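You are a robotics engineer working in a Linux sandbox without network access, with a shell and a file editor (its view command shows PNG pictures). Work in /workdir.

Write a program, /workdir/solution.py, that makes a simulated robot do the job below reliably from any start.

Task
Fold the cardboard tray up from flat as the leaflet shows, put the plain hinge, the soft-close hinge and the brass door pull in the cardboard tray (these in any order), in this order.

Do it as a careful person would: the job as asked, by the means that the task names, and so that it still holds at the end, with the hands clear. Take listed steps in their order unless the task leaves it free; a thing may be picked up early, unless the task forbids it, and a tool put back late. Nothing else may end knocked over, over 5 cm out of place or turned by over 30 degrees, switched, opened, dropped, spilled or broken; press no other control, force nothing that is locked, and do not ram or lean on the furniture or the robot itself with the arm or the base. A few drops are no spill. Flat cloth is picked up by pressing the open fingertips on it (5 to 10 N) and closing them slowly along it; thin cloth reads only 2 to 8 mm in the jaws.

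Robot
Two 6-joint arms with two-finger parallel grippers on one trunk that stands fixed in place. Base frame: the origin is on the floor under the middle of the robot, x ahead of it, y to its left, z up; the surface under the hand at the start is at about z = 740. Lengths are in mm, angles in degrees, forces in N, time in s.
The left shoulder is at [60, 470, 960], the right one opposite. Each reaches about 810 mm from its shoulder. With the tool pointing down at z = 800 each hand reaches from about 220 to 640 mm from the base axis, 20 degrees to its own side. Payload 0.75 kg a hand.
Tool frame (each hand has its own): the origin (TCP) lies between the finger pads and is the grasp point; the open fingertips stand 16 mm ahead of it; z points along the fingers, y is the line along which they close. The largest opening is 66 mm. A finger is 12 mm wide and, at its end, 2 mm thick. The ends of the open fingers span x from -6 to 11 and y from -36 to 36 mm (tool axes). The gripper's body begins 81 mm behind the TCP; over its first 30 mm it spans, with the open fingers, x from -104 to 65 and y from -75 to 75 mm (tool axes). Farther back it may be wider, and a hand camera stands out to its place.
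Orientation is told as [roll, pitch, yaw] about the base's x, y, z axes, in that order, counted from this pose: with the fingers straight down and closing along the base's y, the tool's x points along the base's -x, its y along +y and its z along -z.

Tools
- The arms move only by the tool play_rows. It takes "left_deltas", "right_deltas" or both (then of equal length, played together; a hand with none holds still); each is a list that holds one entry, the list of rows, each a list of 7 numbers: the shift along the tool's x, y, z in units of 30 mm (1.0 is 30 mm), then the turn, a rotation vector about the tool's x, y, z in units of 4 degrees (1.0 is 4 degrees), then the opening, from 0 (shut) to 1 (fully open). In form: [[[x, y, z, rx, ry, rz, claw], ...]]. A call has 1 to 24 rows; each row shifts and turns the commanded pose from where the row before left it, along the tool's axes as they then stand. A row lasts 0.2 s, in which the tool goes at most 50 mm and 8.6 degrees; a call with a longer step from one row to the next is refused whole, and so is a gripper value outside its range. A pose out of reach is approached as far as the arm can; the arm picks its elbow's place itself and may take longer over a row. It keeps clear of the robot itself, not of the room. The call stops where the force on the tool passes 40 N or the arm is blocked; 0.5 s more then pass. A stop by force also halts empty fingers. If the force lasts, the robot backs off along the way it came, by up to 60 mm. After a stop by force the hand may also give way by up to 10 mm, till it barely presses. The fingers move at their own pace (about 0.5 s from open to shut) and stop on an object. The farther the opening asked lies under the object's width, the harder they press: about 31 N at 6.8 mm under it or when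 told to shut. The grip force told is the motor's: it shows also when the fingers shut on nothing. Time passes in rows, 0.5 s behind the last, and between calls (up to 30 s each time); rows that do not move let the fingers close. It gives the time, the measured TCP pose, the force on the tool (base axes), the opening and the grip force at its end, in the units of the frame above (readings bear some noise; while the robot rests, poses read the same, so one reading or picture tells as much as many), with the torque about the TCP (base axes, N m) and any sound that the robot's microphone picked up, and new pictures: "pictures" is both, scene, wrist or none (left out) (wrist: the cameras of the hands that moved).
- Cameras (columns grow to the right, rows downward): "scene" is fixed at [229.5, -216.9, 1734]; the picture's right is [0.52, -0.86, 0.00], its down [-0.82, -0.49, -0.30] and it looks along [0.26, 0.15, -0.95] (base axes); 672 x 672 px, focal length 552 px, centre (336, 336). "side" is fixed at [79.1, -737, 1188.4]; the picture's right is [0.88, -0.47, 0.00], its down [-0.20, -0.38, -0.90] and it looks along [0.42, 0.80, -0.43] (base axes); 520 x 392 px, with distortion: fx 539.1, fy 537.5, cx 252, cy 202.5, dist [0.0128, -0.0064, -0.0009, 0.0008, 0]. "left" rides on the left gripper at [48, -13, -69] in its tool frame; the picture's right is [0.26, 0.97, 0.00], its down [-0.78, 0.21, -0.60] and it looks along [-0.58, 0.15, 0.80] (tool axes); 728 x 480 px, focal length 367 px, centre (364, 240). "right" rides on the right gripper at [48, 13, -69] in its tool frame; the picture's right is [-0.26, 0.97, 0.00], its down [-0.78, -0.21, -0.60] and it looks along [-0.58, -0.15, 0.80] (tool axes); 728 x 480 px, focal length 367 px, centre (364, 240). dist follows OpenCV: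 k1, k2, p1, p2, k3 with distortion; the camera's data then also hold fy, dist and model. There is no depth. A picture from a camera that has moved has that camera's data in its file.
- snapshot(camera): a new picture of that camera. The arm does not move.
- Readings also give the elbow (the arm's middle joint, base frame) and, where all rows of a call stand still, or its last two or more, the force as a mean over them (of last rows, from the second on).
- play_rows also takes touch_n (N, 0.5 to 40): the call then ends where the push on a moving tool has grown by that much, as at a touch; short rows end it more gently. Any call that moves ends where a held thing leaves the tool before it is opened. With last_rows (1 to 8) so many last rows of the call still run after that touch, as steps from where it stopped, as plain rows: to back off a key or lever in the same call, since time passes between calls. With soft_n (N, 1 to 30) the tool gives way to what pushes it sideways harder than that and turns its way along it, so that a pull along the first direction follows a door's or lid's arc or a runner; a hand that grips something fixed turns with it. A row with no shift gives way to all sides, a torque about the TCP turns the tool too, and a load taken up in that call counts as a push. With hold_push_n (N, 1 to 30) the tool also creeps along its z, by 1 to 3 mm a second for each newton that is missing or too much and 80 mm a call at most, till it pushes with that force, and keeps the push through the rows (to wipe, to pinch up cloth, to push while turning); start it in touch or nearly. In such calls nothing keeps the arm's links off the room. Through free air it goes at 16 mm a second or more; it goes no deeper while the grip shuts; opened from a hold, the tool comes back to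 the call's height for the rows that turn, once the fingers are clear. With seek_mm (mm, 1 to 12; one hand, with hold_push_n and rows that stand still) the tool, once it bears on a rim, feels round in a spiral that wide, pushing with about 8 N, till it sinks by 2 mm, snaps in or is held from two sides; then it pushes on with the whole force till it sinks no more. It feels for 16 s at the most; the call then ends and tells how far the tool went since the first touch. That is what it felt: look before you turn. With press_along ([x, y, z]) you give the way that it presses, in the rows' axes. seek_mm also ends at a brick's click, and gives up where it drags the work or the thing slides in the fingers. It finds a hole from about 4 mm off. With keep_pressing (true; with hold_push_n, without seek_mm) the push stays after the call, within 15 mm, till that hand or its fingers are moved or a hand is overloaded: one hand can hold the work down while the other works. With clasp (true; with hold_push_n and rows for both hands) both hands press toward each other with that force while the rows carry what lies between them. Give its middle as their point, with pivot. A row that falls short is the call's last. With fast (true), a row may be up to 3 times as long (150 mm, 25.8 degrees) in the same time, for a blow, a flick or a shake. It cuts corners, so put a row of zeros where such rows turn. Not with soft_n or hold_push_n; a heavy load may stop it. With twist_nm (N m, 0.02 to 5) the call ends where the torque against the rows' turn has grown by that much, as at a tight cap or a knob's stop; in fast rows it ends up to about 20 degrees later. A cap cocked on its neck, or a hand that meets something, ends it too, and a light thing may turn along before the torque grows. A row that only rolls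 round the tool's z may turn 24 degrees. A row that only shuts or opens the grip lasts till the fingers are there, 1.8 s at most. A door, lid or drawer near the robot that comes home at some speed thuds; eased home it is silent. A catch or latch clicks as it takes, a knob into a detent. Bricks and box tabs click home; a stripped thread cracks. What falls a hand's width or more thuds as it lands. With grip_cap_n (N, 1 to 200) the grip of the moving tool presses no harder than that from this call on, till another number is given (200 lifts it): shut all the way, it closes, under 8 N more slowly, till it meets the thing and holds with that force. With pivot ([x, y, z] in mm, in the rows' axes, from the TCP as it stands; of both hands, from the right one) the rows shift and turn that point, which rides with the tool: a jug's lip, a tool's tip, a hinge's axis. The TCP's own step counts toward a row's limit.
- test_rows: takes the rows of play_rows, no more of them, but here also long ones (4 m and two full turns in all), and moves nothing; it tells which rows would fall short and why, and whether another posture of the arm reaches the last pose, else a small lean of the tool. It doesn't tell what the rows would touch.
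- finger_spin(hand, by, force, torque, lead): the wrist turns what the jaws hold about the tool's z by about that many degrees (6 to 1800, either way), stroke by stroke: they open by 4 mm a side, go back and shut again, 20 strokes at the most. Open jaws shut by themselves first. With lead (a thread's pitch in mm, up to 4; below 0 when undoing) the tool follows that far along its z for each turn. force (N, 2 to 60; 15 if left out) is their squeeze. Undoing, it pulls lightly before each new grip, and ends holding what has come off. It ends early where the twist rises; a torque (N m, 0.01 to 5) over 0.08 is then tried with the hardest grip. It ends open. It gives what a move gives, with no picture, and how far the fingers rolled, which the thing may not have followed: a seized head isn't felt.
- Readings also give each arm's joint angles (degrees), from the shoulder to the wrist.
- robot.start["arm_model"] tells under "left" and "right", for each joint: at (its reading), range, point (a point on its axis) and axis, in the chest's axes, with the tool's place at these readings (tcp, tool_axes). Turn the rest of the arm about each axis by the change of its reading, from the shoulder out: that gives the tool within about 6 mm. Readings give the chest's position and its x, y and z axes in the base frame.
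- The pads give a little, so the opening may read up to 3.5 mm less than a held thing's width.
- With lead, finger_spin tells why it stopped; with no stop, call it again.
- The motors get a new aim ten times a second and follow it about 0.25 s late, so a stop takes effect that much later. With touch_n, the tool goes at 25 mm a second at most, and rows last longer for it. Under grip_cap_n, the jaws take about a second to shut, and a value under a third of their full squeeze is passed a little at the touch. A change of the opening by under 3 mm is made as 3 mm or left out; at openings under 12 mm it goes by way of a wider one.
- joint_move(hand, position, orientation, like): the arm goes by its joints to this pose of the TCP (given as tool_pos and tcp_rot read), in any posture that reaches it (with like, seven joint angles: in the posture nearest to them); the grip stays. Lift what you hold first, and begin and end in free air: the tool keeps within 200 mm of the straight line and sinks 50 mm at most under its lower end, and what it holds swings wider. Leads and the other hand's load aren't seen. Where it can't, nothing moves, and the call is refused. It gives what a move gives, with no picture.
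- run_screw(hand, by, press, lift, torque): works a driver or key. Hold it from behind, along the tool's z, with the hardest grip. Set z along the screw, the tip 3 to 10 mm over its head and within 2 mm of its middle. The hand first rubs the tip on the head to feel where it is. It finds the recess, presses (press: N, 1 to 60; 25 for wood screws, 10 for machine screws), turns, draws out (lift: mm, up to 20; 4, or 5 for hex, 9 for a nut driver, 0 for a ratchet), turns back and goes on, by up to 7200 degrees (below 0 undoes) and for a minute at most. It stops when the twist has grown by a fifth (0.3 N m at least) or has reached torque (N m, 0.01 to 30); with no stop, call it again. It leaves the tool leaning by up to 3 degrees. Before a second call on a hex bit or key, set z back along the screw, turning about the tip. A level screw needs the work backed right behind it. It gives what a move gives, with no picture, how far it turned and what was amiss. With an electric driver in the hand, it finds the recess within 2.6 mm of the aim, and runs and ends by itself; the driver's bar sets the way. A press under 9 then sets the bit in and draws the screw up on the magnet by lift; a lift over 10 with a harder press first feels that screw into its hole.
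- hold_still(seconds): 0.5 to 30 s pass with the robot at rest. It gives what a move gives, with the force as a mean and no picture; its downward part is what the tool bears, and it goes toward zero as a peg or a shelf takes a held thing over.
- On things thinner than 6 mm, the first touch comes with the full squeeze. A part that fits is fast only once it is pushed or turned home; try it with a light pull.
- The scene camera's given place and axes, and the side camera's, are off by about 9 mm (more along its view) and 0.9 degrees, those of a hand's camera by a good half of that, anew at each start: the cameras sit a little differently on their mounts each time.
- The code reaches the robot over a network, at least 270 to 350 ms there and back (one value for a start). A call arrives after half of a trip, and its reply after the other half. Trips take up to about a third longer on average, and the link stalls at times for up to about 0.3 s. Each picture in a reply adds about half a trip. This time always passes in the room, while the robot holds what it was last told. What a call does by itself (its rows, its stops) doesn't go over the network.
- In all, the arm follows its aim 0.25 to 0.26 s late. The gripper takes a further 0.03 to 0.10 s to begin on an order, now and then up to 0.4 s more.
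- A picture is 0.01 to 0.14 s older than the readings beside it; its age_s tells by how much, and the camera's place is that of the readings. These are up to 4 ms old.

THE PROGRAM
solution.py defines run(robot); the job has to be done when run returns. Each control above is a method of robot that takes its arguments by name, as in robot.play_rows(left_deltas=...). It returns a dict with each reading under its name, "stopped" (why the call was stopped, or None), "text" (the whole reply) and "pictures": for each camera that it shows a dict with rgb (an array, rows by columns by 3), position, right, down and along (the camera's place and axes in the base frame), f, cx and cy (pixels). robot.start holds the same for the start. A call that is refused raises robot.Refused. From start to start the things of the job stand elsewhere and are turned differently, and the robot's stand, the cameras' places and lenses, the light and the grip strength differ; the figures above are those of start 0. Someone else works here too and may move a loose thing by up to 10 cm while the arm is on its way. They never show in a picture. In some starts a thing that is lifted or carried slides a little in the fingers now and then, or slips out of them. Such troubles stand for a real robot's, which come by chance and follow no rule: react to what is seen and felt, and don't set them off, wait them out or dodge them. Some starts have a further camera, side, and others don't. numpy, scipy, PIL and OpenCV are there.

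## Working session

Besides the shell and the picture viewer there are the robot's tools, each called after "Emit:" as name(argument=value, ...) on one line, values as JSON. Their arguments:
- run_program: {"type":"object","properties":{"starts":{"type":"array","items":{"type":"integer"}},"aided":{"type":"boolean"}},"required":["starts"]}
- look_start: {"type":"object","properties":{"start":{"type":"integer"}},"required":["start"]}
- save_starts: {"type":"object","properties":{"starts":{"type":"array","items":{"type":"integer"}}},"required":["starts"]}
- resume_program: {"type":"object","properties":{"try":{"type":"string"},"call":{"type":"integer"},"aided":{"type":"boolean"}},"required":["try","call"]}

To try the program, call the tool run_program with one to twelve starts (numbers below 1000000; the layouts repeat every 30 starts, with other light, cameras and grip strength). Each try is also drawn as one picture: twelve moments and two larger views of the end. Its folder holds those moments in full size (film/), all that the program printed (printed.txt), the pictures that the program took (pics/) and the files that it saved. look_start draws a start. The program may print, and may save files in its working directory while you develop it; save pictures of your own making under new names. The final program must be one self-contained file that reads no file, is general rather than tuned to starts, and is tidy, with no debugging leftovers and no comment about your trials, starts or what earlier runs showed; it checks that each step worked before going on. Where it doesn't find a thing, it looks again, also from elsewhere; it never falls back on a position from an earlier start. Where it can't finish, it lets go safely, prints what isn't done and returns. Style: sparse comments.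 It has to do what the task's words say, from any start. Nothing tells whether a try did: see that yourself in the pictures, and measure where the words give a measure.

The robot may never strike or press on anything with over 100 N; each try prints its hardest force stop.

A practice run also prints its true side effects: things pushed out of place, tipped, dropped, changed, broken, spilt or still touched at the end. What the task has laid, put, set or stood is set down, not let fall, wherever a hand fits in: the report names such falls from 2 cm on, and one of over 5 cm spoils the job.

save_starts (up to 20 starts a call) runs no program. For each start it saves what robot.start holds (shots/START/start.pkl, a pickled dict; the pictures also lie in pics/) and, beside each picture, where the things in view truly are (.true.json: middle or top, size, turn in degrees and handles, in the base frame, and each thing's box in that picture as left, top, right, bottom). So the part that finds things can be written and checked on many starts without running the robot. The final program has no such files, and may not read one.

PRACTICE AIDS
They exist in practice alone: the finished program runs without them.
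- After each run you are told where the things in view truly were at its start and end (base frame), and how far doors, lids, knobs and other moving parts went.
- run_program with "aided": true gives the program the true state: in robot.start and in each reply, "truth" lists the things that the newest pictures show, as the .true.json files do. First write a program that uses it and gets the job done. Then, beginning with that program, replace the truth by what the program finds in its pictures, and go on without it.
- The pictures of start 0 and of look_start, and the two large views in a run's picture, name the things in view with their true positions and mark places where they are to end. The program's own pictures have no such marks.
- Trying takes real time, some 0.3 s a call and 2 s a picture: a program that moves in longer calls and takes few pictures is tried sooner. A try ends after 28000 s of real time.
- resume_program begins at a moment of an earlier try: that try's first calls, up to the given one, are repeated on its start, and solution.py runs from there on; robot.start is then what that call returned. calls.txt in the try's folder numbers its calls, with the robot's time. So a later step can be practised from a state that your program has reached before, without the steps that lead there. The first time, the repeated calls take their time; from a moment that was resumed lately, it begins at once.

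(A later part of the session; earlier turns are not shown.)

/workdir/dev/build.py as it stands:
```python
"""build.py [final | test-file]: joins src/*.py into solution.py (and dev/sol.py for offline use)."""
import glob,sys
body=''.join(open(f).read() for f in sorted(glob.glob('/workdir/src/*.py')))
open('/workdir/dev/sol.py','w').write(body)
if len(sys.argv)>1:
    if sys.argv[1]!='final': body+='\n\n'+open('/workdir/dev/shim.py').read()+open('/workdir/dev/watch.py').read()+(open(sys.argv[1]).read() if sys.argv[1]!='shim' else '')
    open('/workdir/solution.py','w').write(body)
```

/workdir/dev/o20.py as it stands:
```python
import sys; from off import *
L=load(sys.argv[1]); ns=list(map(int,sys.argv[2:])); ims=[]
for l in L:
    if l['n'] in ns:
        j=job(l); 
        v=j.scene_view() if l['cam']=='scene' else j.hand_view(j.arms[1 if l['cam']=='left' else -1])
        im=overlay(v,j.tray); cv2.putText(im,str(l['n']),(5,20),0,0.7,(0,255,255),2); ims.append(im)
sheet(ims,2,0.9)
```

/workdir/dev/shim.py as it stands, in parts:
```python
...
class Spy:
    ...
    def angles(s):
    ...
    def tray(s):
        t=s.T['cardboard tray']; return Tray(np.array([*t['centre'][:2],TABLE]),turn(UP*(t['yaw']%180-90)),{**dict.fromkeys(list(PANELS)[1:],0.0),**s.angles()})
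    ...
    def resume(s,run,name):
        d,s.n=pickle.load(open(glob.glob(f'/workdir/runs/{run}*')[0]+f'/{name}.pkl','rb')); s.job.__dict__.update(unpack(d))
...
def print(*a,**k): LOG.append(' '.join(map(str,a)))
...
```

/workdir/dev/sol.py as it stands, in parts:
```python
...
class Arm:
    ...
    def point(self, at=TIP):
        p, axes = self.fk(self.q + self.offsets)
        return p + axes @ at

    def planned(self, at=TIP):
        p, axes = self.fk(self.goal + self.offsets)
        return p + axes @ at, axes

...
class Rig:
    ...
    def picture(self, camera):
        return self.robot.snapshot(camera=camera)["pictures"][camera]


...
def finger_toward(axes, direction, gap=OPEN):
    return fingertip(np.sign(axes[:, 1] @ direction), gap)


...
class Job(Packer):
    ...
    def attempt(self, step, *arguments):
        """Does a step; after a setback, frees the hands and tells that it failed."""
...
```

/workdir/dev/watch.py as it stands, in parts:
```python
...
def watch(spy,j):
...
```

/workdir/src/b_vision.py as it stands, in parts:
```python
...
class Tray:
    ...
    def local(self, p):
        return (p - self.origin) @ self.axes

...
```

Emit:
run_program(starts=[120,136,122,123,124,126], aided=true)

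```text
start 120: the program ran to its end; ended at 917 s after 341 calls; force stops 0; side effects: none; picture: runs/072_start120/film.png
truly, at the start (base frame, mm): cardboard tray middle [416.0, -23.0, 741.0], turned -103.0 degrees; plain hinge middle [403.0, -289.0, 750.0], turned 65.0 degrees; cardboard tray inside top [420.0, -24.0, 742.0], turned -103.0 degrees; soft-close hinge middle [571.0, -290.0, 754.0], turned -138.0 degrees; brass door pull middle [528.0, 352.0, 754.0], turned 22.0 degrees; cardboard tray right inner wall middle [372.0, -206.0, 741.0], turned to 0.0 degrees (shut 90.0, open 0.0); cardboard tray right wall top middle [379.0, -179.0, 741.0], turned to 0.0 degrees (shut 90.0, open 0.0); cardboard tray right outer wall middle [385.0, -151.0, 741.0], turned to 0.0 degrees (shut 90.0, open 0.0); cardboard tray right front ear middle [291.0, -132.0, 741.0], turned to 0.0 degrees (shut 90.0, open 0.0); cardboard tray right back ear middle [477.0, -176.0, 741.0], turned to 0.0 degrees (shut 90.0, open 0.0); cardboard tray front wall middle [321.0, 0.0, 741.0], turned to 0.0 degrees (shut 90.0, open 0.0); cardboard tray back wall middle [510.0, -45.0, 741.0], turned to -0.0 degrees (shut 90.0, open 0.0); cardboard tray left front ear middle [354.0, 131.0, 741.0], turned to 0.0 degrees (shut 90.0, open 0.0); cardboard tray left outer wall middle [447.0, 106.0, 741.0], turned to 0.0 degrees (shut 90.0, open 0.0); cardboard tray left wall top middle [453.0, 133.0, 741.0], turned to 0.0 degrees (shut 90.0, open 0.0); cardboard tray left inner wall middle [460.0, 160.0, 741.0], turned to 0.0 degrees (shut 90.0, open 0.0)
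truly, at the end (base frame, mm): cardboard tray middle [411.0, -1.0, 741.0], turned -101.0 degrees; plain hinge middle [422.0, 51.0, 752.0], turned -13.0 degrees; cardboard tray inside top [415.0, -2.0, 742.0], turned -101.0 degrees; soft-close hinge middle [401.0, -52.0, 756.0], turned 168.0 degrees; brass door pull middle [411.0, 3.0, 756.0], turned -11.0 degrees
truly, parts that move: cardboard tray right inner wall turns from 90 (shut) to 0 (open) degrees: 0 at the start, 0 to 107.4 on the way, 84.8 at the end; cardboard tray right wall top turns from 90 (shut) to 0 (open) degrees: 0 at the start, 0 to 99.6 on the way, 94.4 at the end; cardboard tray right outer wall turns from 90 (shut) to 0 (open) degrees: 0 at the start, -0.1 to 90.5 on the way, 89.5 at the end; cardboard tray right front ear turns from 90 (shut) to 0 (open) degrees: 0 at the start, -26.9 to 156.7 on the way, 89.6 at the end; cardboard tray right back ear turns from 90 (shut) to 0 (open) degrees: 0 at the start, -10.7 to 157.3 on the way, 89.6 at the end; cardboard tray front wall turns from 90 (shut) to 0 (open) degrees: 0 at the start, 0 to 148.6 on the way, 89.3 at the end; cardboard tray back wall turns from 90 (shut) to 0 (open) degrees: -0 at the start, -0 to 142.1 on the way, 89.3 at the end; cardboard tray left front ear turns from 90 (shut) to 0 (open) degrees: 0 at the start, -27.2 to 156.6 on the way, 89.6 at the end
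DONE 341

start 136: the program ran to its end; ended at 1691 s after 651 calls; force stops 2, the hardest at 40 N; side effects: fittings is still touched; picture: runs/072_start136/film.png
truly, at the start (base frame, mm): cardboard tray middle [499.0, 50.0, 741.0], turned 70.0 degrees; plain hinge middle [457.0, -346.0, 750.0], turned -137.0 degrees; cardboard tray inside top [495.0, 52.0, 742.0], turned 70.0 degrees; soft-close hinge middle [634.0, -267.0, 754.0], turned -138.0 degrees; brass door pull middle [406.0, 280.0, 754.0], turned -169.0 degrees; cardboard tray back wall middle [408.0, 84.0, 741.0], turned to 0.0 degrees (shut 90.0, open 0.0); cardboard tray left inner wall middle [433.0, -126.0, 741.0], turned to 0.0 degrees (shut 90.0, open 0.0); cardboard tray left back ear middle [362.0, -43.0, 741.0], turned to 0.0 degrees (shut 90.0, open 0.0); cardboard tray left wall top middle [442.0, -100.0, 741.0], turned to 0.0 degrees (shut 90.0, open 0.0); cardboard tray right back ear middle [456.0, 211.0, 741.0], turned to 0.0 degrees (shut 90.0, open 0.0); cardboard tray left outer wall middle [452.0, -73.0, 741.0], turned to 0.0 degrees (shut 90.0, open 0.0); cardboard tray left front ear middle [541.0, -110.0, 741.0], turned to 0.0 degrees (shut 90.0, open 0.0); cardboard tray right outer wall middle [545.0, 174.0, 741.0], turned to 0.0 degrees (shut 90.0, open 0.0); cardboard tray right wall top middle [555.0, 201.0, 741.0], turned to 0.0 degrees (shut 90.0, open 0.0); cardboard tray right inner wall middle [565.0, 227.0, 741.0], turned to 0.0 degrees (shut 90.0, open 0.0); cardboard tray front wall middle [590.0, 16.0, 741.0], turned to 0.0 degrees (shut 90.0, open 0.0)
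truly, at the end (base frame, mm): cardboard tray middle [403.0, 3.0, 741.0], turned 79.0 degrees; plain hinge middle [454.0, -391.0, 750.0], turned -136.0 degrees; cardboard tray inside top [399.0, 4.0, 742.0], turned 79.0 degrees; soft-close hinge middle [634.0, -267.0, 754.0], turned -138.0 degrees; brass door pull middle [417.0, 349.0, 754.0], turned -170.0 degrees; cardboard tray left back ear middle [345.0, -90.0, 766.0], turned to 91.6 degrees (shut 90.0, open 0.0); cardboard tray back wall middle [333.0, 17.0, 767.0], turned to 88.8 degrees (shut 90.0, open 0.0); cardboard tray left outer wall middle [378.0, -127.0, 741.0], turned to 0.0 degrees (shut 90.0, open 0.0); cardboard tray left front ear middle [429.0, -107.0, 773.0], turned to 90.5 degrees (shut 90.0, open 0.0); cardboard tray right inner wall middle [436.0, 170.0, 787.0], turned to 35.2 degrees (shut 90.0, open 0.0); cardboard tray front wall middle [479.0, -12.0, 766.0], turned to 75.5 degrees (shut 90.0, open 0.0); cardboard tray left wall top middle [373.0, -154.0, 741.0], turned to 0.6 degrees (shut 90.0, open 0.0); cardboard tray right wall top middle [433.0, 155.0, 764.0], turned to -1.4 degrees (shut 90.0, open 0.0); cardboard tray right outer wall middle [428.0, 130.0, 752.0], turned to 25.1 degrees (shut 90.0, open 0.0); cardboard tray left inner wall middle [367.0, -182.0, 741.0], turned to 0.1 degrees (shut 90.0, open 0.0); cardboard tray right front ear middle [468.0, 95.0, 773.0], turned to 91.0 degrees (shut 90.0, open 0.0)
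truly, parts that move: cardboard tray back wall turns from 90 (shut) to 0 (open) degrees: 0 at the start, 0 to 148.8 on the way, 88.8 at the end; cardboard tray left inner wall turns from 90 (shut) to 0 (open) degrees: 0 at the start, 0 to 0.4 on the way, 0.1 at the end; cardboard tray left back ear turns from 90 (shut) to 0 (open) degrees: 0 at the start, -27.5 to 157.1 on the way, 91.6 at the end; cardboard tray left wall top turns from 90 (shut) to 0 (open) degrees: 0 at the start, -0.2 to 1.2 on the way, 0.6 at the end; cardboard tray right back ear turns from 90 (shut) to 0 (open) degrees: 0 at the start, -27.8 to 156.6 on the way, 93 at the end; cardboard tray left outer wall turns from 90 (shut) to 0 (open) degrees: 0 at the start, -3.6 to 0.5 on the way, 0 at the end; cardboard tray left front ear turns from 90 (shut) to 0 (open) degrees: 0 at the start, -0.1 to 155.5 on the way, 90.5 at the end; cardboard tray right outer wall turns from 90 (shut) to 0 (open) degrees: 0 at the start, -0.1 to 91.8 on the way, 25.1 at the end
  STOP 228 stopped in row 24 (left hand): the force on the tool passed its limit at 40 N (the readings are fro
close_end: stopped in row 24 (left hand): the force on the tool passed its limit at 40 N (the readings are fro
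close_end: the tabs did not go home
  STOP 318 stopped in row 24 (right hand): the force on the tool passed its limit at 40 N (the readings are fr
close_end: stopped in row 24 (right hand): the force on the tool passed its limit at 40 N (the readings are fr
close_end: the tabs did not go home

start 122: the program ran to its end; ended at 941 s after 344 calls; force stops 0; side effects: none; picture: runs/072_start122/film.png
truly, at the start (base frame, mm): cardboard tray middle [515.0, -40.0, 741.0], turned 101.0 degrees; plain hinge middle [373.0, -331.0, 750.0], turned 75.0 degrees; cardboard tray inside top [512.0, -40.0, 742.0], turned 101.0 degrees; soft-close hinge middle [575.0, -315.0, 754.0], turned 1.0 degrees; brass door pull middle [573.0, 327.0, 754.0], turned 43.0 degrees; cardboard tray right back ear middle [395.0, 74.0, 741.0], turned to 0.0 degrees (shut 90.0, open 0.0); cardboard tray right wall top middle [484.0, 118.0, 741.0], turned to 0.0 degrees (shut 90.0, open 0.0); cardboard tray right inner wall middle [479.0, 145.0, 741.0], turned to 0.0 degrees (shut 90.0, open 0.0); cardboard tray right outer wall middle [490.0, 90.0, 741.0], turned to 0.0 degrees (shut 90.0, open 0.0); cardboard tray back wall middle [420.0, -59.0, 741.0], turned to 0.0 degrees (shut 90.0, open 0.0); cardboard tray left back ear middle [448.0, -191.0, 741.0], turned to 0.0 degrees (shut 90.0, open 0.0); cardboard tray right front ear middle [583.0, 112.0, 741.0], turned to 0.0 degrees (shut 90.0, open 0.0); cardboard tray left outer wall middle [541.0, -169.0, 741.0], turned to 0.0 degrees (shut 90.0, open 0.0); cardboard tray left wall top middle [547.0, -197.0, 741.0], turned to 0.0 degrees (shut 90.0, open 0.0); cardboard tray left inner wall middle [552.0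, -224.0, 741.0], turned to 0.0 degrees (shut 90.0, open 0.0); cardboard tray front wall middle [611.0, -21.0, 741.0], turned to 0.0 degrees (shut 90.0, open 0.0)
truly, at the end (base frame, mm): cardboard tray middle [414.0, 1.0, 741.0], turned 81.0 degrees; plain hinge middle [421.0, 47.0, 752.0], turned -9.0 degrees; cardboard tray inside top [410.0, 1.0, 742.0], turned 81.0 degrees; soft-close hinge middle [408.0, -51.0, 756.0], turned -9.0 degrees; brass door pull middle [416.0, 1.0, 756.0], turned -9.0 degrees
truly, parts that move: cardboard tray right back ear turns from 90 (shut) to 0 (open) degrees: 0 at the start, -21.7 to 157.4 on the way, 89.6 at the end; cardboard tray right wall top turns from 90 (shut) to 0 (open) degrees: 0 at the start, -0.2 to 88.2 on the way, 86.5 at the end; cardboard tray right inner wall turns from 90 (shut) to 0 (open) degrees: 0 at the start, 0 to 138.2 on the way, 92.7 at the end; cardboard tray right outer wall turns from 90 (shut) to 0 (open) degrees: 0 at the start, -0.1 to 90.5 on the way, 89.5 at the end; cardboard tray back wall turns from 90 (shut) to 0 (open) degrees: 0 at the start, 0 to 146.4 on the way, 89.3 at the end; cardboard tray left back ear turns from 90 (shut) to 0 (open) degrees: 0 at the start, -20.6 to 157.3 on the way, 89.6 at the end; cardboard tray right front ear turns from 90 (shut) to 0 (open) degrees: 0 at the start, -6.5 to 156 on the way, 89.6 at the end; cardboard tray left outer wall turns from 90 (shut) to 0 (open) degrees: 0 at the start, -0.1 to 90.5 on the way, 89.5 at the end
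DONE 344

start 123: the program ran to its end; ended at 921 s after 339 calls; force stops 0; side effects: none; picture: runs/072_start123/film.png
truly, at the start (base frame, mm): cardboard tray middle [445.0, -77.0, 741.0], turned 98.0 degrees; plain hinge middle [303.0, -305.0, 750.0], turned 20.0 degrees; cardboard tray inside top [441.0, -77.0, 742.0], turned 98.0 degrees; soft-close hinge middle [433.0, -369.0, 754.0], turned 58.0 degrees; brass door pull middle [439.0, 362.0, 754.0], turned 7.0 degrees; cardboard tray left inner wall middle [471.0, -263.0, 741.0], turned to 0.0 degrees (shut 90.0, open 0.0); cardboard tray left wall top middle [467.0, -236.0, 741.0], turned to 0.0 degrees (shut 90.0, open 0.0); cardboard tray left outer wall middle [463.0, -207.0, 741.0], turned to 0.0 degrees (shut 90.0, open 0.0); cardboard tray left back ear middle [369.0, -224.0, 741.0], turned to 0.0 degrees (shut 90.0, open 0.0); cardboard tray right back ear middle [332.0, 44.0, 741.0], turned to 0.0 degrees (shut 90.0, open 0.0); cardboard tray left front ear middle [558.0, -198.0, 741.0], turned to 0.0 degrees (shut 90.0, open 0.0); cardboard tray right wall top middle [423.0, 82.0, 741.0], turned to 0.0 degrees (shut 90.0, open 0.0); cardboard tray right inner wall middle [419.0, 110.0, 741.0], turned to 0.0 degrees (shut 90.0, open 0.0); cardboard tray right outer wall middle [427.0, 54.0, 741.0], turned to 0.0 degrees (shut 90.0, open 0.0); cardboard tray back wall middle [349.0, -90.0, 741.0], turned to 0.0 degrees (shut 90.0, open 0.0); cardboard tray right front ear middle [521.0, 70.0, 741.0], turned to 0.0 degrees (shut 90.0, open 0.0)
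truly, at the end (base frame, mm): cardboard tray middle [402.0, 13.0, 741.0], turned 82.0 degrees; plain hinge middle [396.0, -35.0, 752.0], turned -8.0 degrees; cardboard tray inside top [398.0, 14.0, 742.0], turned 82.0 degrees; soft-close hinge middle [412.0, 63.0, 756.0], turned -11.0 degrees; brass door pull middle [398.0, 16.0, 756.0], turned -9.0 degrees
truly, parts that move: cardboard tray left inner wall turns from 90 (shut) to 0 (open) degrees: 0 at the start, 0 to 107.4 on the way, 91.2 at the end; cardboard tray left wall top turns from 90 (shut) to 0 (open) degrees: 0 at the start, 0 to 104.2 on the way, 89.2 at the end; cardboard tray left outer wall turns from 90 (shut) to 0 (open) degrees: 0 at the start, -0.1 to 90.5 on the way, 89.5 at the end; cardboard tray left back ear turns from 90 (shut) to 0 (open) degrees: 0 at the start, -27.7 to 157.1 on the way, 89.6 at the end; cardboard tray right back ear turns from 90 (shut) to 0 (open) degrees: 0 at the start, -27.7 to 158.2 on the way, 89.6 at the end; cardboard tray left front ear turns from 90 (shut) to 0 (open) degrees: 0 at the start, -9.3 to 156 on the way, 89.6 at the end; cardboard tray right wall top turns from 90 (shut) to 0 (open) degrees: 0 at the start, -0.2 to 91.4 on the way, 89.7 at the end; cardboard tray right inner wall turns from 90 (shut) to 0 (open) degrees: 0 at the start, 0 to 139.8 on the way, 89.5 at the end
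DONE 339

start 124: the program ran to its end; ended at 927 s after 347 calls; force stops 0; side effects: none; picture: runs/072_start124/film.png
truly, at the start (base frame, mm): cardboard tray middle [442.0, 4.0, 741.0], turned 70.0 degrees; plain hinge middle [467.0, -429.0, 750.0], turned -179.0 degrees; cardboard tray inside top [439.0, 5.0, 742.0], turned 70.0 degrees; soft-close hinge middle [502.0, -318.0, 754.0], turned -95.0 degrees; brass door pull middle [507.0, 392.0, 754.0], turned 13.0 degrees; cardboard tray left inner wall middle [377.0, -172.0, 741.0], turned to 0.0 degrees (shut 90.0, open 0.0); cardboard tray left wall top middle [387.0, -146.0, 741.0], turned to 0.0 degrees (shut 90.0, open 0.0); cardboard tray left front ear middle [485.0, -156.0, 741.0], turned to 0.0 degrees (shut 90.0, open 0.0); cardboard tray left outer wall middle [396.0, -120.0, 741.0], turned to 0.0 degrees (shut 90.0, open 0.0); cardboard tray left back ear middle [306.0, -89.0, 741.0], turned to 0.0 degrees (shut 90.0, open 0.0); cardboard tray back wall middle [351.0, 38.0, 741.0], turned to 0.0 degrees (shut 90.0, open 0.0); cardboard tray right back ear middle [400.0, 164.0, 741.0], turned to 0.0 degrees (shut 90.0, open 0.0); cardboard tray front wall middle [533.0, -30.0, 741.0], turned to 0.0 degrees (shut 90.0, open 0.0); cardboard tray right outer wall middle [488.0, 128.0, 741.0], turned to 0.0 degrees (shut 90.0, open 0.0); cardboard tray right wall top middle [498.0, 154.0, 741.0], turned to 0.0 degrees (shut 90.0, open 0.0); cardboard tray right inner wall middle [508.0, 181.0, 741.0], turned to 0.0 degrees (shut 90.0, open 0.0)
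truly, at the end (base frame, mm): cardboard tray middle [413.0, -3.0, 741.0], turned 77.0 degrees; plain hinge middle [403.0, -50.0, 752.0], turned 167.0 degrees; cardboard tray inside top [409.0, -2.0, 742.0], turned 77.0 degrees; soft-close hinge middle [429.0, 44.0, 756.0], turned -14.0 degrees; brass door pull middle [417.0, -3.0, 756.0], turned -13.0 degrees
truly, parts that move: cardboard tray left inner wall turns from 90 (shut) to 0 (open) degrees: 0 at the start, 0 to 139.1 on the way, 92.4 at the end; cardboard tray left wall top turns from 90 (shut) to 0 (open) degrees: 0 at the start, 0 to 88.2 on the way, 86.8 at the end; cardboard tray left front ear turns from 90 (shut) to 0 (open) degrees: 0 at the start, -12.6 to 156.5 on the way, 89.6 at the end; cardboard tray left outer wall turns from 90 (shut) to 0 (open) degrees: 0 at the start, -0.1 to 90.5 on the way, 89.5 at the end; cardboard tray left back ear turns from 90 (shut) to 0 (open) degrees: 0 at the start, -15.2 to 157.8 on the way, 89.6 at the end; cardboard tray back wall turns from 90 (shut) to 0 (open) degrees: 0 at the start, 0 to 145.1 on the way, 89.2 at the end; cardboard tray right back ear turns from 90 (shut) to 0 (open) degrees: 0 at the start, -18 to 158.2 on the way, 89.6 at the end; cardboard tray front wall turns from 90 (shut) to 0 (open) degrees: 0 at the start, 0 to 142.8 on the way, 89.2 at the end
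make_room: the fingers hold nothing
DONE 347

start 126: the program ran to its end; ended at 916 s after 328 calls; force stops 0; side effects: none; picture: runs/072_start126/film.png
truly, at the start (base frame, mm): cardboard tray middle [512.0, -14.0, 741.0], turned -82.0 degrees; plain hinge middle [412.0, -295.0, 750.0], turned 66.0 degrees; cardboard tray inside top [516.0, -14.0, 742.0], turned -82.0 degrees; soft-close hinge middle [614.0, -300.0, 754.0], turned -84.0 degrees; brass door pull middle [405.0, 382.0, 754.0], turned 28.0 degrees; cardboard tray right front ear middle [437.0, -161.0, 741.0], turned to 0.0 degrees (shut 90.0, open 0.0); cardboard tray left front ear middle [399.0, 106.0, 741.0], turned to 0.0 degrees (shut 90.0, open 0.0); cardboard tray front wall middle [416.0, -28.0, 741.0], turned to 0.0 degrees (shut 90.0, open 0.0); cardboard tray right outer wall middle [531.0, -145.0, 741.0], turned to 0.0 degrees (shut 90.0, open 0.0); cardboard tray right wall top middle [535.0, -173.0, 741.0], turned to 0.0 degrees (shut 90.0, open 0.0); cardboard tray left outer wall middle [494.0, 117.0, 741.0], turned to 0.0 degrees (shut 90.0, open 0.0); cardboard tray left wall top middle [490.0, 145.0, 741.0], turned to 0.0 degrees (shut 90.0, open 0.0); cardboard tray right inner wall middle [539.0, -200.0, 741.0], turned to 0.0 degrees (shut 90.0, open 0.0); cardboard tray left inner wall middle [486.0, 172.0, 741.0], turned to 0.0 degrees (shut 90.0, open 0.0); cardboard tray right back ear middle [626.0, -134.0, 741.0], turned to 0.0 degrees (shut 90.0, open 0.0); cardboard tray left back ear middle [588.0, 133.0, 741.0], turned to 0.0 degrees (shut 90.0, open 0.0)
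truly, at the end (base frame, mm): cardboard tray middle [409.0, 0.0, 741.0], turned -100.0 degrees; plain hinge middle [400.0, -51.0, 752.0], turned -9.0 degrees; cardboard tray inside top [413.0, -1.0, 742.0], turned -100.0 degrees; soft-close hinge middle [419.0, 47.0, 756.0], turned 170.0 degrees; brass door pull middle [408.0, 0.0, 756.0], turned -9.0 degrees
truly, parts that move: cardboard tray right front ear turns from 90 (shut) to 0 (open) degrees: 0 at the start, -25.5 to 157.6 on the way, 89.6 at the end; cardboard tray left front ear turns from 90 (shut) to 0 (open) degrees: 0 at the start, -26.2 to 156.9 on the way, 89.6 at the end; cardboard tray front wall turns from 90 (shut) to 0 (open) degrees: 0 at the start, 0 to 148.1 on the way, 89.3 at the end; cardboard tray right outer wall turns from 90 (shut) to 0 (open) degrees: 0 at the start, -0.1 to 90.5 on the way, 89.5 at the end; cardboard tray right wall top turns from 90 (shut) to 0 (open) degrees: 0 at the start, 0 to 87.7 on the way, 86.3 at the end; cardboard tray left outer wall turns from 90 (shut) to 0 (open) degrees: 0 at the start, -0.1 to 90.5 on the way, 89.5 at the end; cardboard tray left wall top turns from 90 (shut) to 0 (open) degrees: 0 at the start, -0.1 to 91.3 on the way, 89.6 at the end; cardboard tray right inner wall turns from 90 (shut) to 0 (open) degrees: 0 at the start, 0 to 138.5 on the way, 92.9 at the end
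DONE 328
```

```bash
cd /workdir; grep -n "" runs/072_start136/log.txt | sed -n 38,125p | cut -c1-200; grep -n "^22[0-9]\|^21[5-9]" runs/072_start136/calls.txt | cut -c1-200
```

```text
38:== m153 raise_wall(1, -1) True
39:look+1 155 s0.87 [-3.  -0.7  0.4] -0.3 w-87/88 w+75/77 e-+-7/-6
40:look+1 158 s0.87 [-3.2 -1.1  0.8] -0.3 w-87/88 w+75/77 e-+-7/-6
41:look+1 169 s0.83 [-4.2 -0.2  0.5] -0.3 w-87/88 w+75/77 e-+93/93
42:look+1 178 s0.83 [-4.2 -0.7  0.6] -0.3 w-86/88 w+76/87 e-+93/93 e++93/93
43:== m180 fold_ears(1,) True
44:look-1 182 s0.94 [-5.  -0.9  0.1] 0.8 w-87/88 w+75/77 e---3/-12 e+-10/10
45:look-1 185 s0.97 [-5.  -0.9  0.1] 0.7 w-87/88 w+75/77 e---3/-12 e+-10/10
46:look-1 195 s0.97 [-5.2 -0.7  0. ] 0.6 w-87/88 w+75/77 e--93/93 e+-10/11
47:look-1 204 s0.98 [-5.8 -0.6 -0.1] 0.3 w-86/88 w+76/86 e--93/93 e+-94/92
48:== m206 fold_ears(-1,) True
49:look+1 208 s0.95 [-3.7 -0.8  0.4] -0.1 w-86/88 w+77/77 e-+93/93 e++93/93
50:look+1 211 s0.93 [-3.9 -0.6  0.4] -0.2 w-86/88 w+76/77 e-+93/93 e++93/93
51:look+1 219 s0.95 [-3.9 -1.3  0.2] -0.3 w-85/88 w+77/77 e-+93/93 e++93/93 i+20/17
52:look+1 226 s0.93 [-3.  -3.4 -0. ] -0.3 w-86/88 w+74/77 e-+93/93 e++93/89 o+51/50 t+4/6 i+62/60
53:  STOP 228 stopped in row 24 (left hand): the force on the tool passed its limit at 40 N (the readings are from
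54:close_end: stopped in row 24 (left hand): the force on the tool passed its limit at 40 N (the readings are from after the stop)
55:== m229 close_end(1,) False
56:locate 232 s0.79 [393.8 -23.8] -16.4 e[3.8 2.2]
57:look+1 234 s0.87 [-0.3 -1.8 -0.1] 0.5 w-86/88 w+77/77 e-+93/93 e++93/90 o+52/51 t+33/6 i+72/60
58:look-1 236 s0.72 [-5.1 -0.1 -0.6] 0.6 w-86/88 w+76/77 e--93/93 e+-93/92
59:== m236 look_over() True
60:locate 238 s0.78 [394.5 -22.8] -16.5 e[4.5 3.2]
61:  stock 238 p(418,348,10)e(1,-1,0)z14 h(458,-392,-136)e(4,-1,0)z10 h(638,-266,-138)e(4,1,0)z14
62:locate 246 s0.83 [409.3   7.9] -11.2 e[5.3 9.9]
63:  stock 246 p(418,348,10)e(1,-1,0)z14 h(458,-392,-136)e(4,-1,0)z10 h(638,-266,-138)e(4,1,0)z14
64:locate 254 s0.82 [404.1   0.6] -7.2 e[ 5.1 11.6]
65:  stock 254 p(418,348,10)e(1,-1,0)z14 h(458,-392,-136)e(4,-1,0)z10 h(638,-266,-138)e(4,1,0)z14
66:== m254 make_room() True
67:look+1 256 s0.92 [-3.9 -4.8 -1.1] -0.4 w-88/88 w+77/77 e-+93/93 e++93/90 o+40/38 t+32/6 i+71/60
68:look+1 259 s0.83 [-7.1 -2.5 -0.2] -0.1 w-88/88 w+80/77 e-+93/93 e++93/90 o+38/38 t+30/6 i+70/60
69:look+1 294 s0.91 [-2.8 -5.1 -1. ] -0.2 w-88/89 w+76/76 e-+93/91 e++93/90 o+53/51 t+18/-2 i+69/30
70:close_end: the tabs did not go home
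71:== m295 close_end(1,) False
72:locate 297 s0.75 [407.3 -20.5] -7.9 e[ 3.3 -0.5]
73:look+1 299 s0.93 [-3.  -0.6  0.1] -0.0 w-89/89 w+76/76 e-+93/91 e++93/90 o+49/51 t+4/-2 i+67/30
74:look-1 301 s0.77 [-3.5 -0.6 -0.9] 0.1 w-87/89 w+75/76 e--93/92 e+-93/91 t--2/1
75:== m301 look_over() True
76:locate 303 s0.76 [407.5 -20.3] -8.0 e[ 3.5 -0.3]
77:  stock 303 p(418,348,10)e(1,-1,0)z14 h(458,-392,-136)e(4,-1,0)z10 h(638,-266,-138)e(4,1,0)z14
78:locate 311 s0.74 [407.8   1.6] -8.0 e[ 3.8 -0.4]
79:  stock 311 p(418,348,10)e(1,-1,0)z14 h(458,-392,-136)e(4,-1,0)z10 h(638,-266,-138)e(4,1,0)z14
80:== m311 make_room() True
81:look+1 313 s0.90 [-4.5 -0.8 -0.1] -0.2 w-89/89 w+76/76 e-+93/91 e++93/90 o+47/48 t+8/-2 i+72/30
82:look+1 316 s0.90 [-4.9  0.2 -0. ] -0.2 w-89/89 w+76/76 e-+93/91 e++93/90 o+46/48 t+10/-2 i+74/30
83:  STOP 318 stopped in row 24 (right hand): the force on the tool passed its limit at 40 N (the readings are fro
84:close_end: stopped in row 24 (right hand): the force on the tool passed its limit at 40 N (the readings are from after the stop)
85:== m319 close_end(1,) False
86:locate 321 s0.83 [401.2 -39.4] -11.1 e[4.2 2.6]
87:look+1 323 s0.86 [-3.  -2.2 -0.7] -0.2 w-87/88 w+77/77 e-+93/92 e++93/88 o+52/51 t+33/2 i+72/49
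88:look-1 325 s0.72 [-3.9 -0.6 -0.7] -0.1 w-86/88 w+76/77 e--93/92 e+-93/91 t--2/1 i-2/0
89:== m325 look_over() True
90:locate 327 s0.83 [401.4 -37.9] -11.1 e[4.4 4.1]
91:  stock 327 p(418,348,10)e(1,-1,0)z14 h(458,-392,-136)e(4,-1,0)z10 h(638,-266,-138)e(4,1,0)z14
92:locate 335 s0.68 [406.5  -7.2] -8.8 e[ 3.5 -1.2]
93:  stock 335 p(418,348,10)e(1,-1,0)z14 h(458,-392,-136)e(4,-1,0)z10 h(638,-266,-138)e(4,1,0)z14
94:== m335 make_room() True
95:look+1 337 s0.70 [-5.7 -0.7 -0.3] -0.3 w-90/88 w+79/77 e-+93/92 e++93/88 o+52/37 t+33/2 i+72/49
96:look+1 340 s0.60 [-4.8 -0.5  0. ] -0.1 w-90/88 w+77/77 e-+93/92 e++93/88 o+52/37 t+33/2 i+72/49
97:look+1 377 s0.85 [-3.7 -0.6 -0.3] -0.2 w-88/89 w+75/76 e-+93/93 e++93/91 o+34/37 t+74/-1 i+88/37
98:close_end: the tabs did not go home
99:== m378 close_end(1,) False
100:locate 380 s0.71 [410.3  -1. ] -9.1 e[ 3.3 -1. ]
101:look+1 382 s0.84 [-3.6 -0.6 -0.6] -0.2 w-87/89 w+76/76 e-+93/93 e++93/91 o+34/37 t+72/-1 i+86/37
102:look-1 384 s0.75 [-3.  -0.2 -0.7] -0.1 w-87/89 w+75/76 e--93/92 e+-93/91
103:== m384 look_over() True
104:locate 386 s0.70 [410.4  -0.4] -9.2 e[ 3.4 -0.4]
105:  stock 386 p(418,348,10)e(1,-1,0)z14 h(458,-392,-136)e(4,-1,0)z10 h(638,-266,-138)e(4,1,0)z14
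106:== m386 make_room() True
107:look+1 388 s0.87 [-4.4 -0.1 -0.1] -0.4 w-90/89 w+76/76 e-+93/93 e++93/91 o+34/37 t+74/-1 i+88/37
108:look+1 391 s0.91 [-4. -0.  0.] -0.2 w-90/89 w+75/76 e-+93/93 e++93/91 o+34/37 t+74/-1 i+88/37
109:look+1 429 s0.93 [-5.5  0.3 -0.4] -0.5 w-90/89 w+75/75 e-+93/93 e++93/92 o+29/33 t+88/-2 i+93/35
110:close_end: the tabs did not go home
111:== m430 close_end(1,) False
112:locate 432 s0.73 [411.9   2. ] -9.4 e[ 3.9 -1. ]
113:look+1 434 s0.95 [-4.2 -0.5 -0.3] -0.3 w-88/89 w+75/75 e-+93/93 e++94/92 o+29/33 t+87/-2 i+92/35
114:look-1 436 s0.79 [-3.4 -0.4 -0.4] -0.3 w-87/89 w+74/75 e--93/92 e+-93/91 t--2/1
115:== m436 look_over() True
116:locate 438 s0.73 [412.    1.8] -9.4 e[ 4.  -1.2]
117:  stock 438 p(418,348,10)e(1,-1,0)z14 h(458,-392,-136)e(4,-1,0)z10 h(638,-266,-138)e(4,1,0)z14
118:locate 446 s0.75 [402.6   0.4] -8.1 e[ 3.6 -0.6]
119:  stock 446 p(418,348,10)e(1,-1,0)z14 h(458,-392,-136)e(4,-1,0)z10 h(638,-266,-138)e(4,1,0)z14
120:== m446 make_room() True
121:look+1 448 s0.94 [-3.8 -0.6 -0.3] -0.3 w-90/89 w+75/75 e-+93/93 e++94/92 o+31/34 t+88/-2 i+93/36
122:look+1 451 s0.94 [-3.9 -1.1 -0.3] -0.2 w-90/89 w+75/75 e-+93/93 e++94/92 o+31/34 t+88/-1 i+93/36
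123:look+1 486 s0.96 [-3.4 -0.  -0.5] 0.3 w-90/89 w+74/74 e-+93/93 e++94/91 o+28/32 t+87/-2 i+92/35
124:close_end: the tabs did not go home
125:== m487 close_end(1,) False
215:215 612.8 s play_rows
216:216 616.9 s play_rows
217:217 618.8 s play_rows
218:218 622.8 s play_rows
219:219 623.3 s snapshot
220:220 629.7 s play_rows
221:221 635.4 s play_rows
222:222 638.5 s play_rows
223:223 643.4 s hold_still
224:224 647.1 s play_rows
225:225 652.3 s play_rows
226:226 652.8 s snapshot
227:227 659.3 s play_rows
228:228 665.4 s play_rows
229:229 668.5 s play_rows
```

```bash
cd /workdir/dev; python3 o20.py 072_start136 226 232 234 259; ls ../runs/072_start136/ | head -50 | tr '\n' ' '; grep -n "close_end\|STOP\|o+" ../runs/072_start12[02346]/log.txt | cut -c1-170 | grep "o+\|STOP"| head -60
```

```text
calls.txt film film.png log.pkl log.txt m129.pkl m141.pkl m153.pkl m180.pkl m206.pkl m229.pkl m236.pkl m254.pkl m295.pkl m301.pkl m311.pkl m319.pkl m325.pkl m335.pkl m378.pkl m384.pkl m386.pkl m39.pkl m430.pkl m436.pkl m446.pkl m487.pkl m493.pkl m495.pkl m538.pkl m544.pkl m546.pkl m588.pkl m594.pkl m596.pkl m638.pkl m644.pkl m646.pkl m71.pkl m99.pkl pics printed.txt solution.py ../runs/072_start120/log.txt:52:look+1 229 s0.92 [ 5.2 -0.3  0.1] -0.7 w-88/88 w+81/84 e-+93/93 e++91/89 o+50/50 t+5/48 i+63/20
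../runs/072_start120/log.txt:54:look+1 246 s0.97 [ 3.  -0.5 -0.5] -0.6 w-87/88 w+86/87 e-+93/90 e++91/90 o+90/90 t+88/92 i+92/87
../runs/072_start120/log.txt:87:look+1 337 s1.00 [ 5.  -0.5 -0.3] -0.4 w-87/89 w+88/89 e-+93/90 e++91/90 o+89/90 t+88/92 i+92/87
../runs/072_start122/log.txt:52:look+1 228 s0.99 [ 8.3 -0.  -0.3] 0.6 w-86/87 w+82/84 e-+93/93 e++93/89 o+48/49 t+3/2 i+66/66
../runs/072_start122/log.txt:53:  STOP 231 stopped in row 4 (left hand): the held thing left the tool; the commanded pose is now the measured o
../runs/072_start122/log.txt:55:look+1 246 s0.96 [ 8.4  0.3 -0.4] 0.7 w-86/87 w+85/87 e-+93/90 e++93/90 o+89/90 t+88/87 i+92/92
../runs/072_start122/log.txt:61:  STOP 269 stopped in row 4 (right hand): the held thing left the tool; the commanded pose is now the measured 
../runs/072_start122/log.txt:89:look+1 340 s0.99 [ 8.2  0.6 -0. ] 0.5 w-87/89 w+87/89 e-+93/90 e++93/90 o+89/90 t+88/86 i+92/93
../runs/072_start123/log.txt:47:look+1 217 s1.00 [-5.5 -0.6 -0. ] -0.2 w-88/89 w+81/84 e-+93/94 e++93/90 o+50/48 t+4/2 i+62/65
../runs/072_start123/log.txt:49:look+1 241 s0.95 [-7.2  1.5 -0.2] -0.7 w-88/89 w+86/87 e-+93/90 e++93/90 o+89/90 t+88/90 i+92/89
../runs/072_start123/log.txt:82:look+1 335 s0.99 [-6.2  1.7 -0.4] -0.7 w-88/89 w+88/89 e-+93/90 e++93/90 o+89/90 t+88/90 i+92/90
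../runs/072_start124/log.txt:53:look+1 230 s0.91 [ 2.6 -0.1 -0.2] -0.6 w-89/86 w+84/85 e-+93/93 e++92/89 o+49/49 t+14/46 i+63/23
../runs/072_start124/log.txt:54:  STOP 233 stopped in row 4 (left hand): the held thing left the tool; the commanded pose is now the measured o
../runs/072_start124/log.txt:56:look+1 246 s0.96 [ 4.4  0.7 -0.3] -0.2 w-88/87 w+86/87 e-+93/90 e++92/90 o+90/90 t+88/95 i+92/84
../runs/072_start124/log.txt:62:  STOP 269 stopped in row 4 (right hand): the held thing left the tool; the commanded pose is now the measured 
../runs/072_start124/log.txt:90:look+1 343 s0.95 [ 5.8 -0.8  0.2] 0.0 w-88/89 w+88/89 e-+93/90 e++92/90 o+90/90 t+88/95 i+92/85
../runs/072_start126/log.txt:47:look+1 215 s1.00 [ 2.1  2.4 -0.2] -0.1 w-87/88 w+83/86 e-+93/93 e++93/92 o+49/49 t+6/2 i+61/64
../runs/072_start126/log.txt:49:look+1 230 s0.99 [ 1.4  2.7 -0.3] -0.3 w-88/88 w+86/87 e-+93/90 e++93/90 o+90/90 t+88/90 i+92/89
../runs/072_start126/log.txt:55:  STOP 253 stopped in row 4 (right hand): the held thing left the tool; the commanded pose is now the measured 
../runs/072_start126/log.txt:83:look+1 324 s0.91 [2.9 2.9 0.1] -0.1 w-89/89 w+88/89 e-+93/90 e++93/90 o+90/90 t+88/90 i+92/90
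```

View /workdir/dev/a.png

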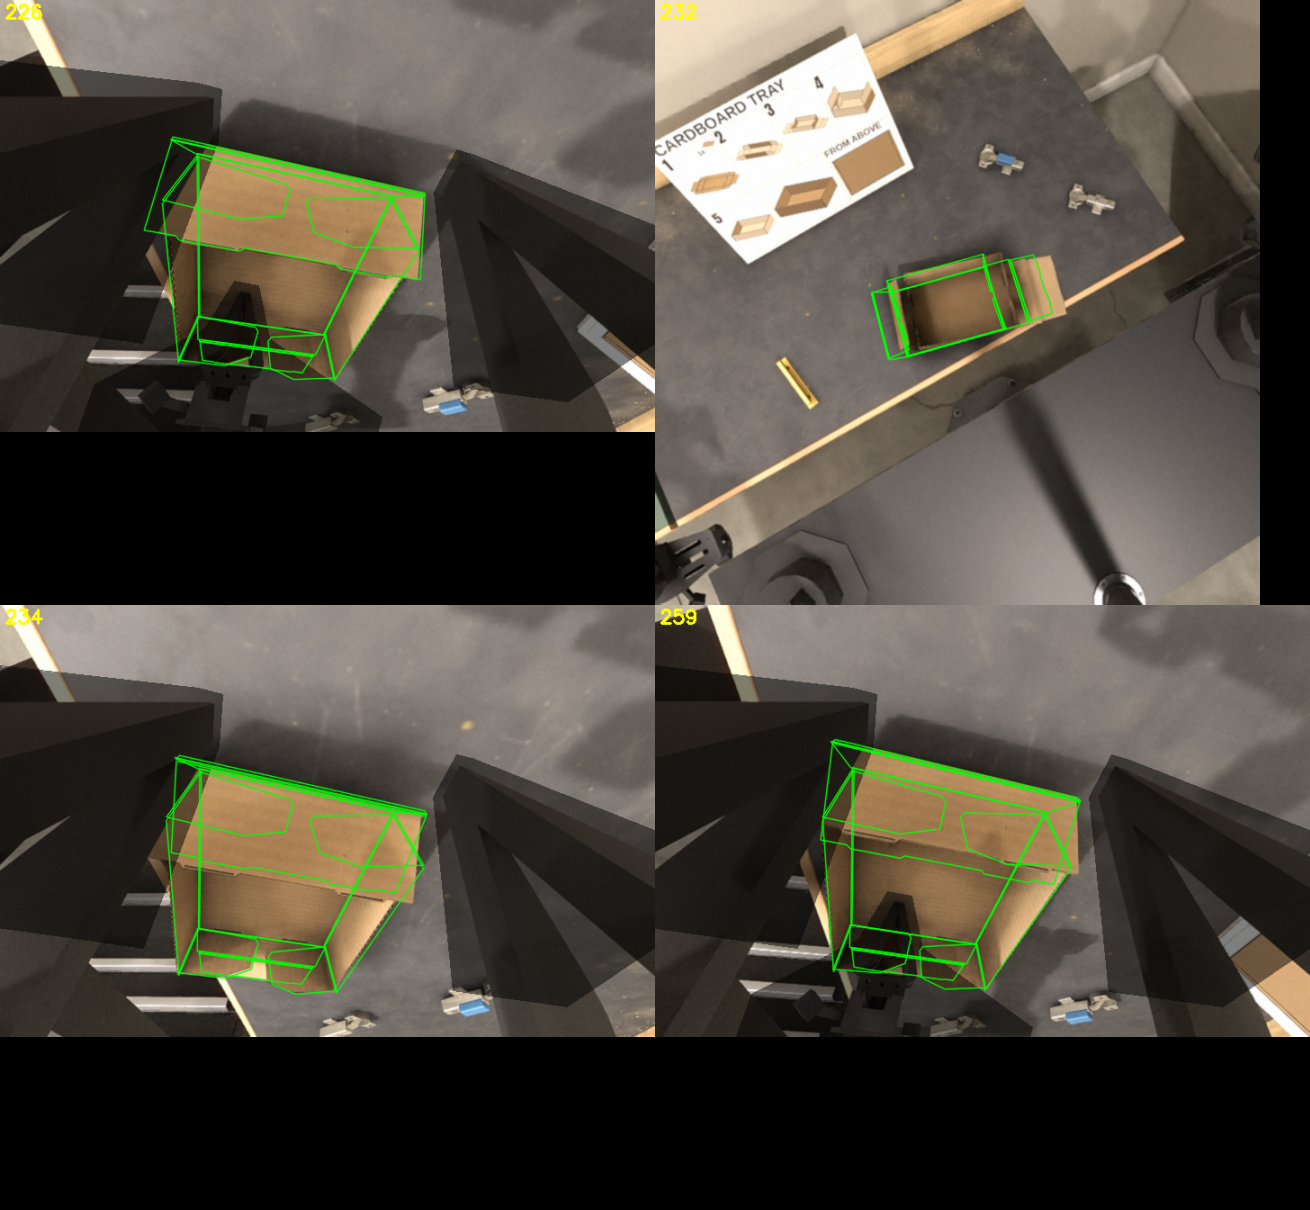

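```bash
cd /workdir/dev; cat > x9.py <<'E'
def chunked(spy,j,name,n,cams):
    f=getattr(j,name)
    def g(end):
        mv=j.move; a=j.arms[end]
        def move(**k):
            way=a.way
            for i in range(0,len(way),n):
                a.way=way[i:i+n]
                try: mv(**{**k,'learn':False})
                finally:
                    for c in cams: j.picture(c)
                    A=spy.angles(); t=spy.tray(); L=lambda p:t.local(p)*[1,end,1]; r=spy.log[-1]['rep']
                    fi=finger_toward(a.planned()[1],-j.tray.y*end,a.width)
                    print('  *',spy.n,i+n,[A[c,end] for c in('outer','top','inner')],'w+',A['wall',1],'in',L(a.point(fi)),'out',L(a.point(fi*[1,-1,1])),'w',a.width,'hold',L(j.arms[-end].point()),'tray',t.origin[:2],'F',r['left_ft_force'],r['right_ft_force'])
        j.move=move
        try: f(end)
        finally: j.move=mv
    setattr(j,name,g)
def test(spy):
    j=spy.job=Job(spy); spy.resume('072_start136','m206'); watch(spy,j); chunked(spy,j,'tuck',4,('right','left'))
    j.squeeze=None
    print(list(spy.start['pictures']))
    j.attempt(j.close_end,1)
E
python3 build.py x9.py; ls ../runs/072_start136/film | head -30; ls ../runs/072_start136/pics | sed 's/.*_//' | sort | uniq -c
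```

```text
00_0s.png
01_81s.png
02_145s.png
03_346s.png
04_607s.png
05_782s.png
06_934s.png
07_1173s.png
08_1329s.png
09_1523s.png
10_1645s.png
11_1691s.png
     60 left.json
     60 left.png
     59 right.json
     59 right.png
     30 scene.json
     30 scene.png
      1 side.json
      1 side.png
```

Emit:
resume_program(try="072_start136", call=206, aided=true)

```text
start 136: the program ran to its end; ended at 659 s after 23 calls; force stops 0; side effects: fittings is still touched; picture: runs/073_start136/film.png
truly, at the start (base frame, mm): cardboard tray middle [499.0, 50.0, 741.0], turned 70.0 degrees; plain hinge middle [457.0, -346.0, 750.0], turned -137.0 degrees; cardboard tray inside top [495.0, 52.0, 742.0], turned 70.0 degrees; soft-close hinge middle [634.0, -267.0, 754.0], turned -138.0 degrees; brass door pull middle [406.0, 280.0, 754.0], turned -169.0 degrees; cardboard tray back wall middle [408.0, 84.0, 741.0], turned to 0.0 degrees (shut 90.0, open 0.0); cardboard tray left inner wall middle [433.0, -126.0, 741.0], turned to 0.0 degrees (shut 90.0, open 0.0); cardboard tray left back ear middle [362.0, -43.0, 741.0], turned to 0.0 degrees (shut 90.0, open 0.0); cardboard tray left wall top middle [442.0, -100.0, 741.0], turned to 0.0 degrees (shut 90.0, open 0.0); cardboard tray right back ear middle [456.0, 211.0, 741.0], turned to 0.0 degrees (shut 90.0, open 0.0); cardboard tray left outer wall middle [452.0, -73.0, 741.0], turned to 0.0 degrees (shut 90.0, open 0.0); cardboard tray left front ear middle [541.0, -110.0, 741.0], turned to 0.0 degrees (shut 90.0, open 0.0); cardboard tray right outer wall middle [545.0, 174.0, 741.0], turned to 0.0 degrees (shut 90.0, open 0.0); cardboard tray right wall top middle [555.0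, 201.0, 741.0], turned to 0.0 degrees (shut 90.0, open 0.0); cardboard tray right inner wall middle [565.0, 227.0, 741.0], turned to 0.0 degrees (shut 90.0, open 0.0); cardboard tray front wall middle [590.0, 16.0, 741.0], turned to 0.0 degrees (shut 90.0, open 0.0)
truly, at the end (base frame, mm): cardboard tray middle [398.0, 3.0, 741.0], turned 77.0 degrees; plain hinge middle [454.0, -391.0, 750.0], turned -136.0 degrees; cardboard tray inside top [395.0, 4.0, 742.0], turned 77.0 degrees; soft-close hinge middle [634.0, -267.0, 754.0], turned -138.0 degrees; brass door pull middle [417.0, 349.0, 754.0], turned -170.0 degrees; cardboard tray left back ear middle [336.0, -87.0, 766.0], turned to 93.1 degrees (shut 90.0, open 0.0); cardboard tray back wall middle [329.0, 19.0, 767.0], turned to 88.3 degrees (shut 90.0, open 0.0); cardboard tray left outer wall middle [368.0, -126.0, 741.0], turned to 0.1 degrees (shut 90.0, open 0.0); cardboard tray left front ear middle [419.0, -107.0, 772.0], turned to 92.1 degrees (shut 90.0, open 0.0); cardboard tray right inner wall middle [429.0, 130.0, 807.0], turned to 60.8 degrees (shut 90.0, open 0.0); cardboard tray right wall top middle [431.0, 140.0, 782.0], turned to 6.9 degrees (shut 90.0, open 0.0); cardboard tray front wall middle [473.0, -15.0, 766.0], turned to 77.1 degrees (shut 90.0, open 0.0); cardboard tray left wall top middle [361.0, -153.0, 741.0], turned to 0.6 degrees (shut 90.0, open 0.0); cardboard tray right outer wall middle [427.0, 122.0, 761.0], turned to 49.2 degrees (shut 90.0, open 0.0); cardboard tray left inner wall middle [355.0, -180.0, 742.0], turned to 0.3 degrees (shut 90.0, open 0.0); cardboard tray right front ear middle [467.0, 94.0, 772.0], turned to 88.3 degrees (shut 90.0, open 0.0)
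truly, parts that move: cardboard tray back wall turns from 90 (shut) to 0 (open) degrees: 0 at the start, 0 to 148.8 on the way, 88.3 at the end; cardboard tray left inner wall turns from 90 (shut) to 0 (open) degrees: 0 at the start, 0 to 0.4 on the way, 0.3 at the end; cardboard tray left back ear turns from 90 (shut) to 0 (open) degrees: 0 at the start, -27.5 to 157.1 on the way, 93.1 at the end; cardboard tray left wall top turns from 90 (shut) to 0 (open) degrees: 0 at the start, -0.2 to 1.1 on the way, 0.6 at the end; cardboard tray right back ear turns from 90 (shut) to 0 (open) degrees: 0 at the start, -27.8 to 156.6 on the way, 93 at the end; cardboard tray left outer wall turns from 90 (shut) to 0 (open) degrees: 0 at the start, -3.6 to 0.5 on the way, 0.1 at the end; cardboard tray left front ear turns from 90 (shut) to 0 (open) degrees: 0 at the start, -0.1 to 155.5 on the way, 92.1 at the end; cardboard tray right outer wall turns from 90 (shut) to 0 (open) degrees: 0 at the start, -0.1 to 90.6 on the way, 49.2 at the end
[]
ution.py", line 1788, in attempt
    r=at(step,*a,**k)
  File "solution.py", line 1622, in attempt
    step(*arguments)
    ~~~~^^^^^^^^^^^^
  File "solution.py", line 1241, in close_end
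    self.tuck(end)
    ~~~~~~~~~^^^^^
  File "solution.py", line 1820, in g
    try: f(end)
         ~^^^^^
  File "solution.py", line 1171, in tuck
    self.move()
    ~~~~~~~~~^^
  File "solution.py", line 1818, in move
    print('  *',spy.n,i+n,[A[c,end] for c in('outer','top','inner')],'w+',A['wall',1],'in',L(a.point(fi)),'out',L(a.point(fi*[1,-1,1])),'w',a.width,'hold',L(j.arms[-end].point()),'tray',t.origin[:2],'F',r['left_ft_force'],r['right_ft_force'])
                                                                                                                                                                                                           ~^^^^^^^^^^^^^^^^^
KeyError: 'left_ft_force'
```

```bash
cd /workdir; cat runs/073*/log.txt | cut -c1-260
```

```text
[]
look+1 208 s0.86 [-3.4 -0.8 -0. ] -0.2 w-86/88 w+77/77 e-+93/93 e++93/93
look+1 211 s0.70 [-4.4  0.8  1.1] -0.2 w-84/88 w+76/77 e-+93/93 e++92/93
look+1 219 s0.90 [-3.7 -1.   0.2] -0.2 w-85/88 w+76/77 e-+93/93 e++92/93 i+19/18
look+1 226 s0.93 [-3.1 -2.7 -0. ] -0.3 w-87/88 w+74/77 e-+93/93 e++92/88 o+51/49 t+4/7 i+62/61
ution.py", line 1788, in attempt
    r=at(step,*a,**k)
  File "solution.py", line 1622, in attempt
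    step(*arguments)
    ~~~~^^^^^^^^^^^^
  File "solution.py", line 1241, in close_end
    self.tuck(end)
    ~~~~~~~~~^^^^^
  File "solution.py", line 1820, in g
    try: f(end)
         ~^^^^^
  File "solution.py", line 1171, in tuck
    self.move()
    ~~~~~~~~~^^
  File "solution.py", line 1818, in move
    print('  *',spy.n,i+n,[A[c,end] for c in('outer','top','inner')],'w+',A['wall',1],'in',L(a.point(fi)),'out',L(a.point(fi*[1,-1,1])),'w',a.width,'hold',L(j.arms[-end].point()),'tray',t.origin[:2],'F',r['left_ft_force'],r['right_ft_force'])
                                                                                                                                                                                                           ~^^^^^^^^^^^^^^^^^
KeyError: 'left_ft_force'
```

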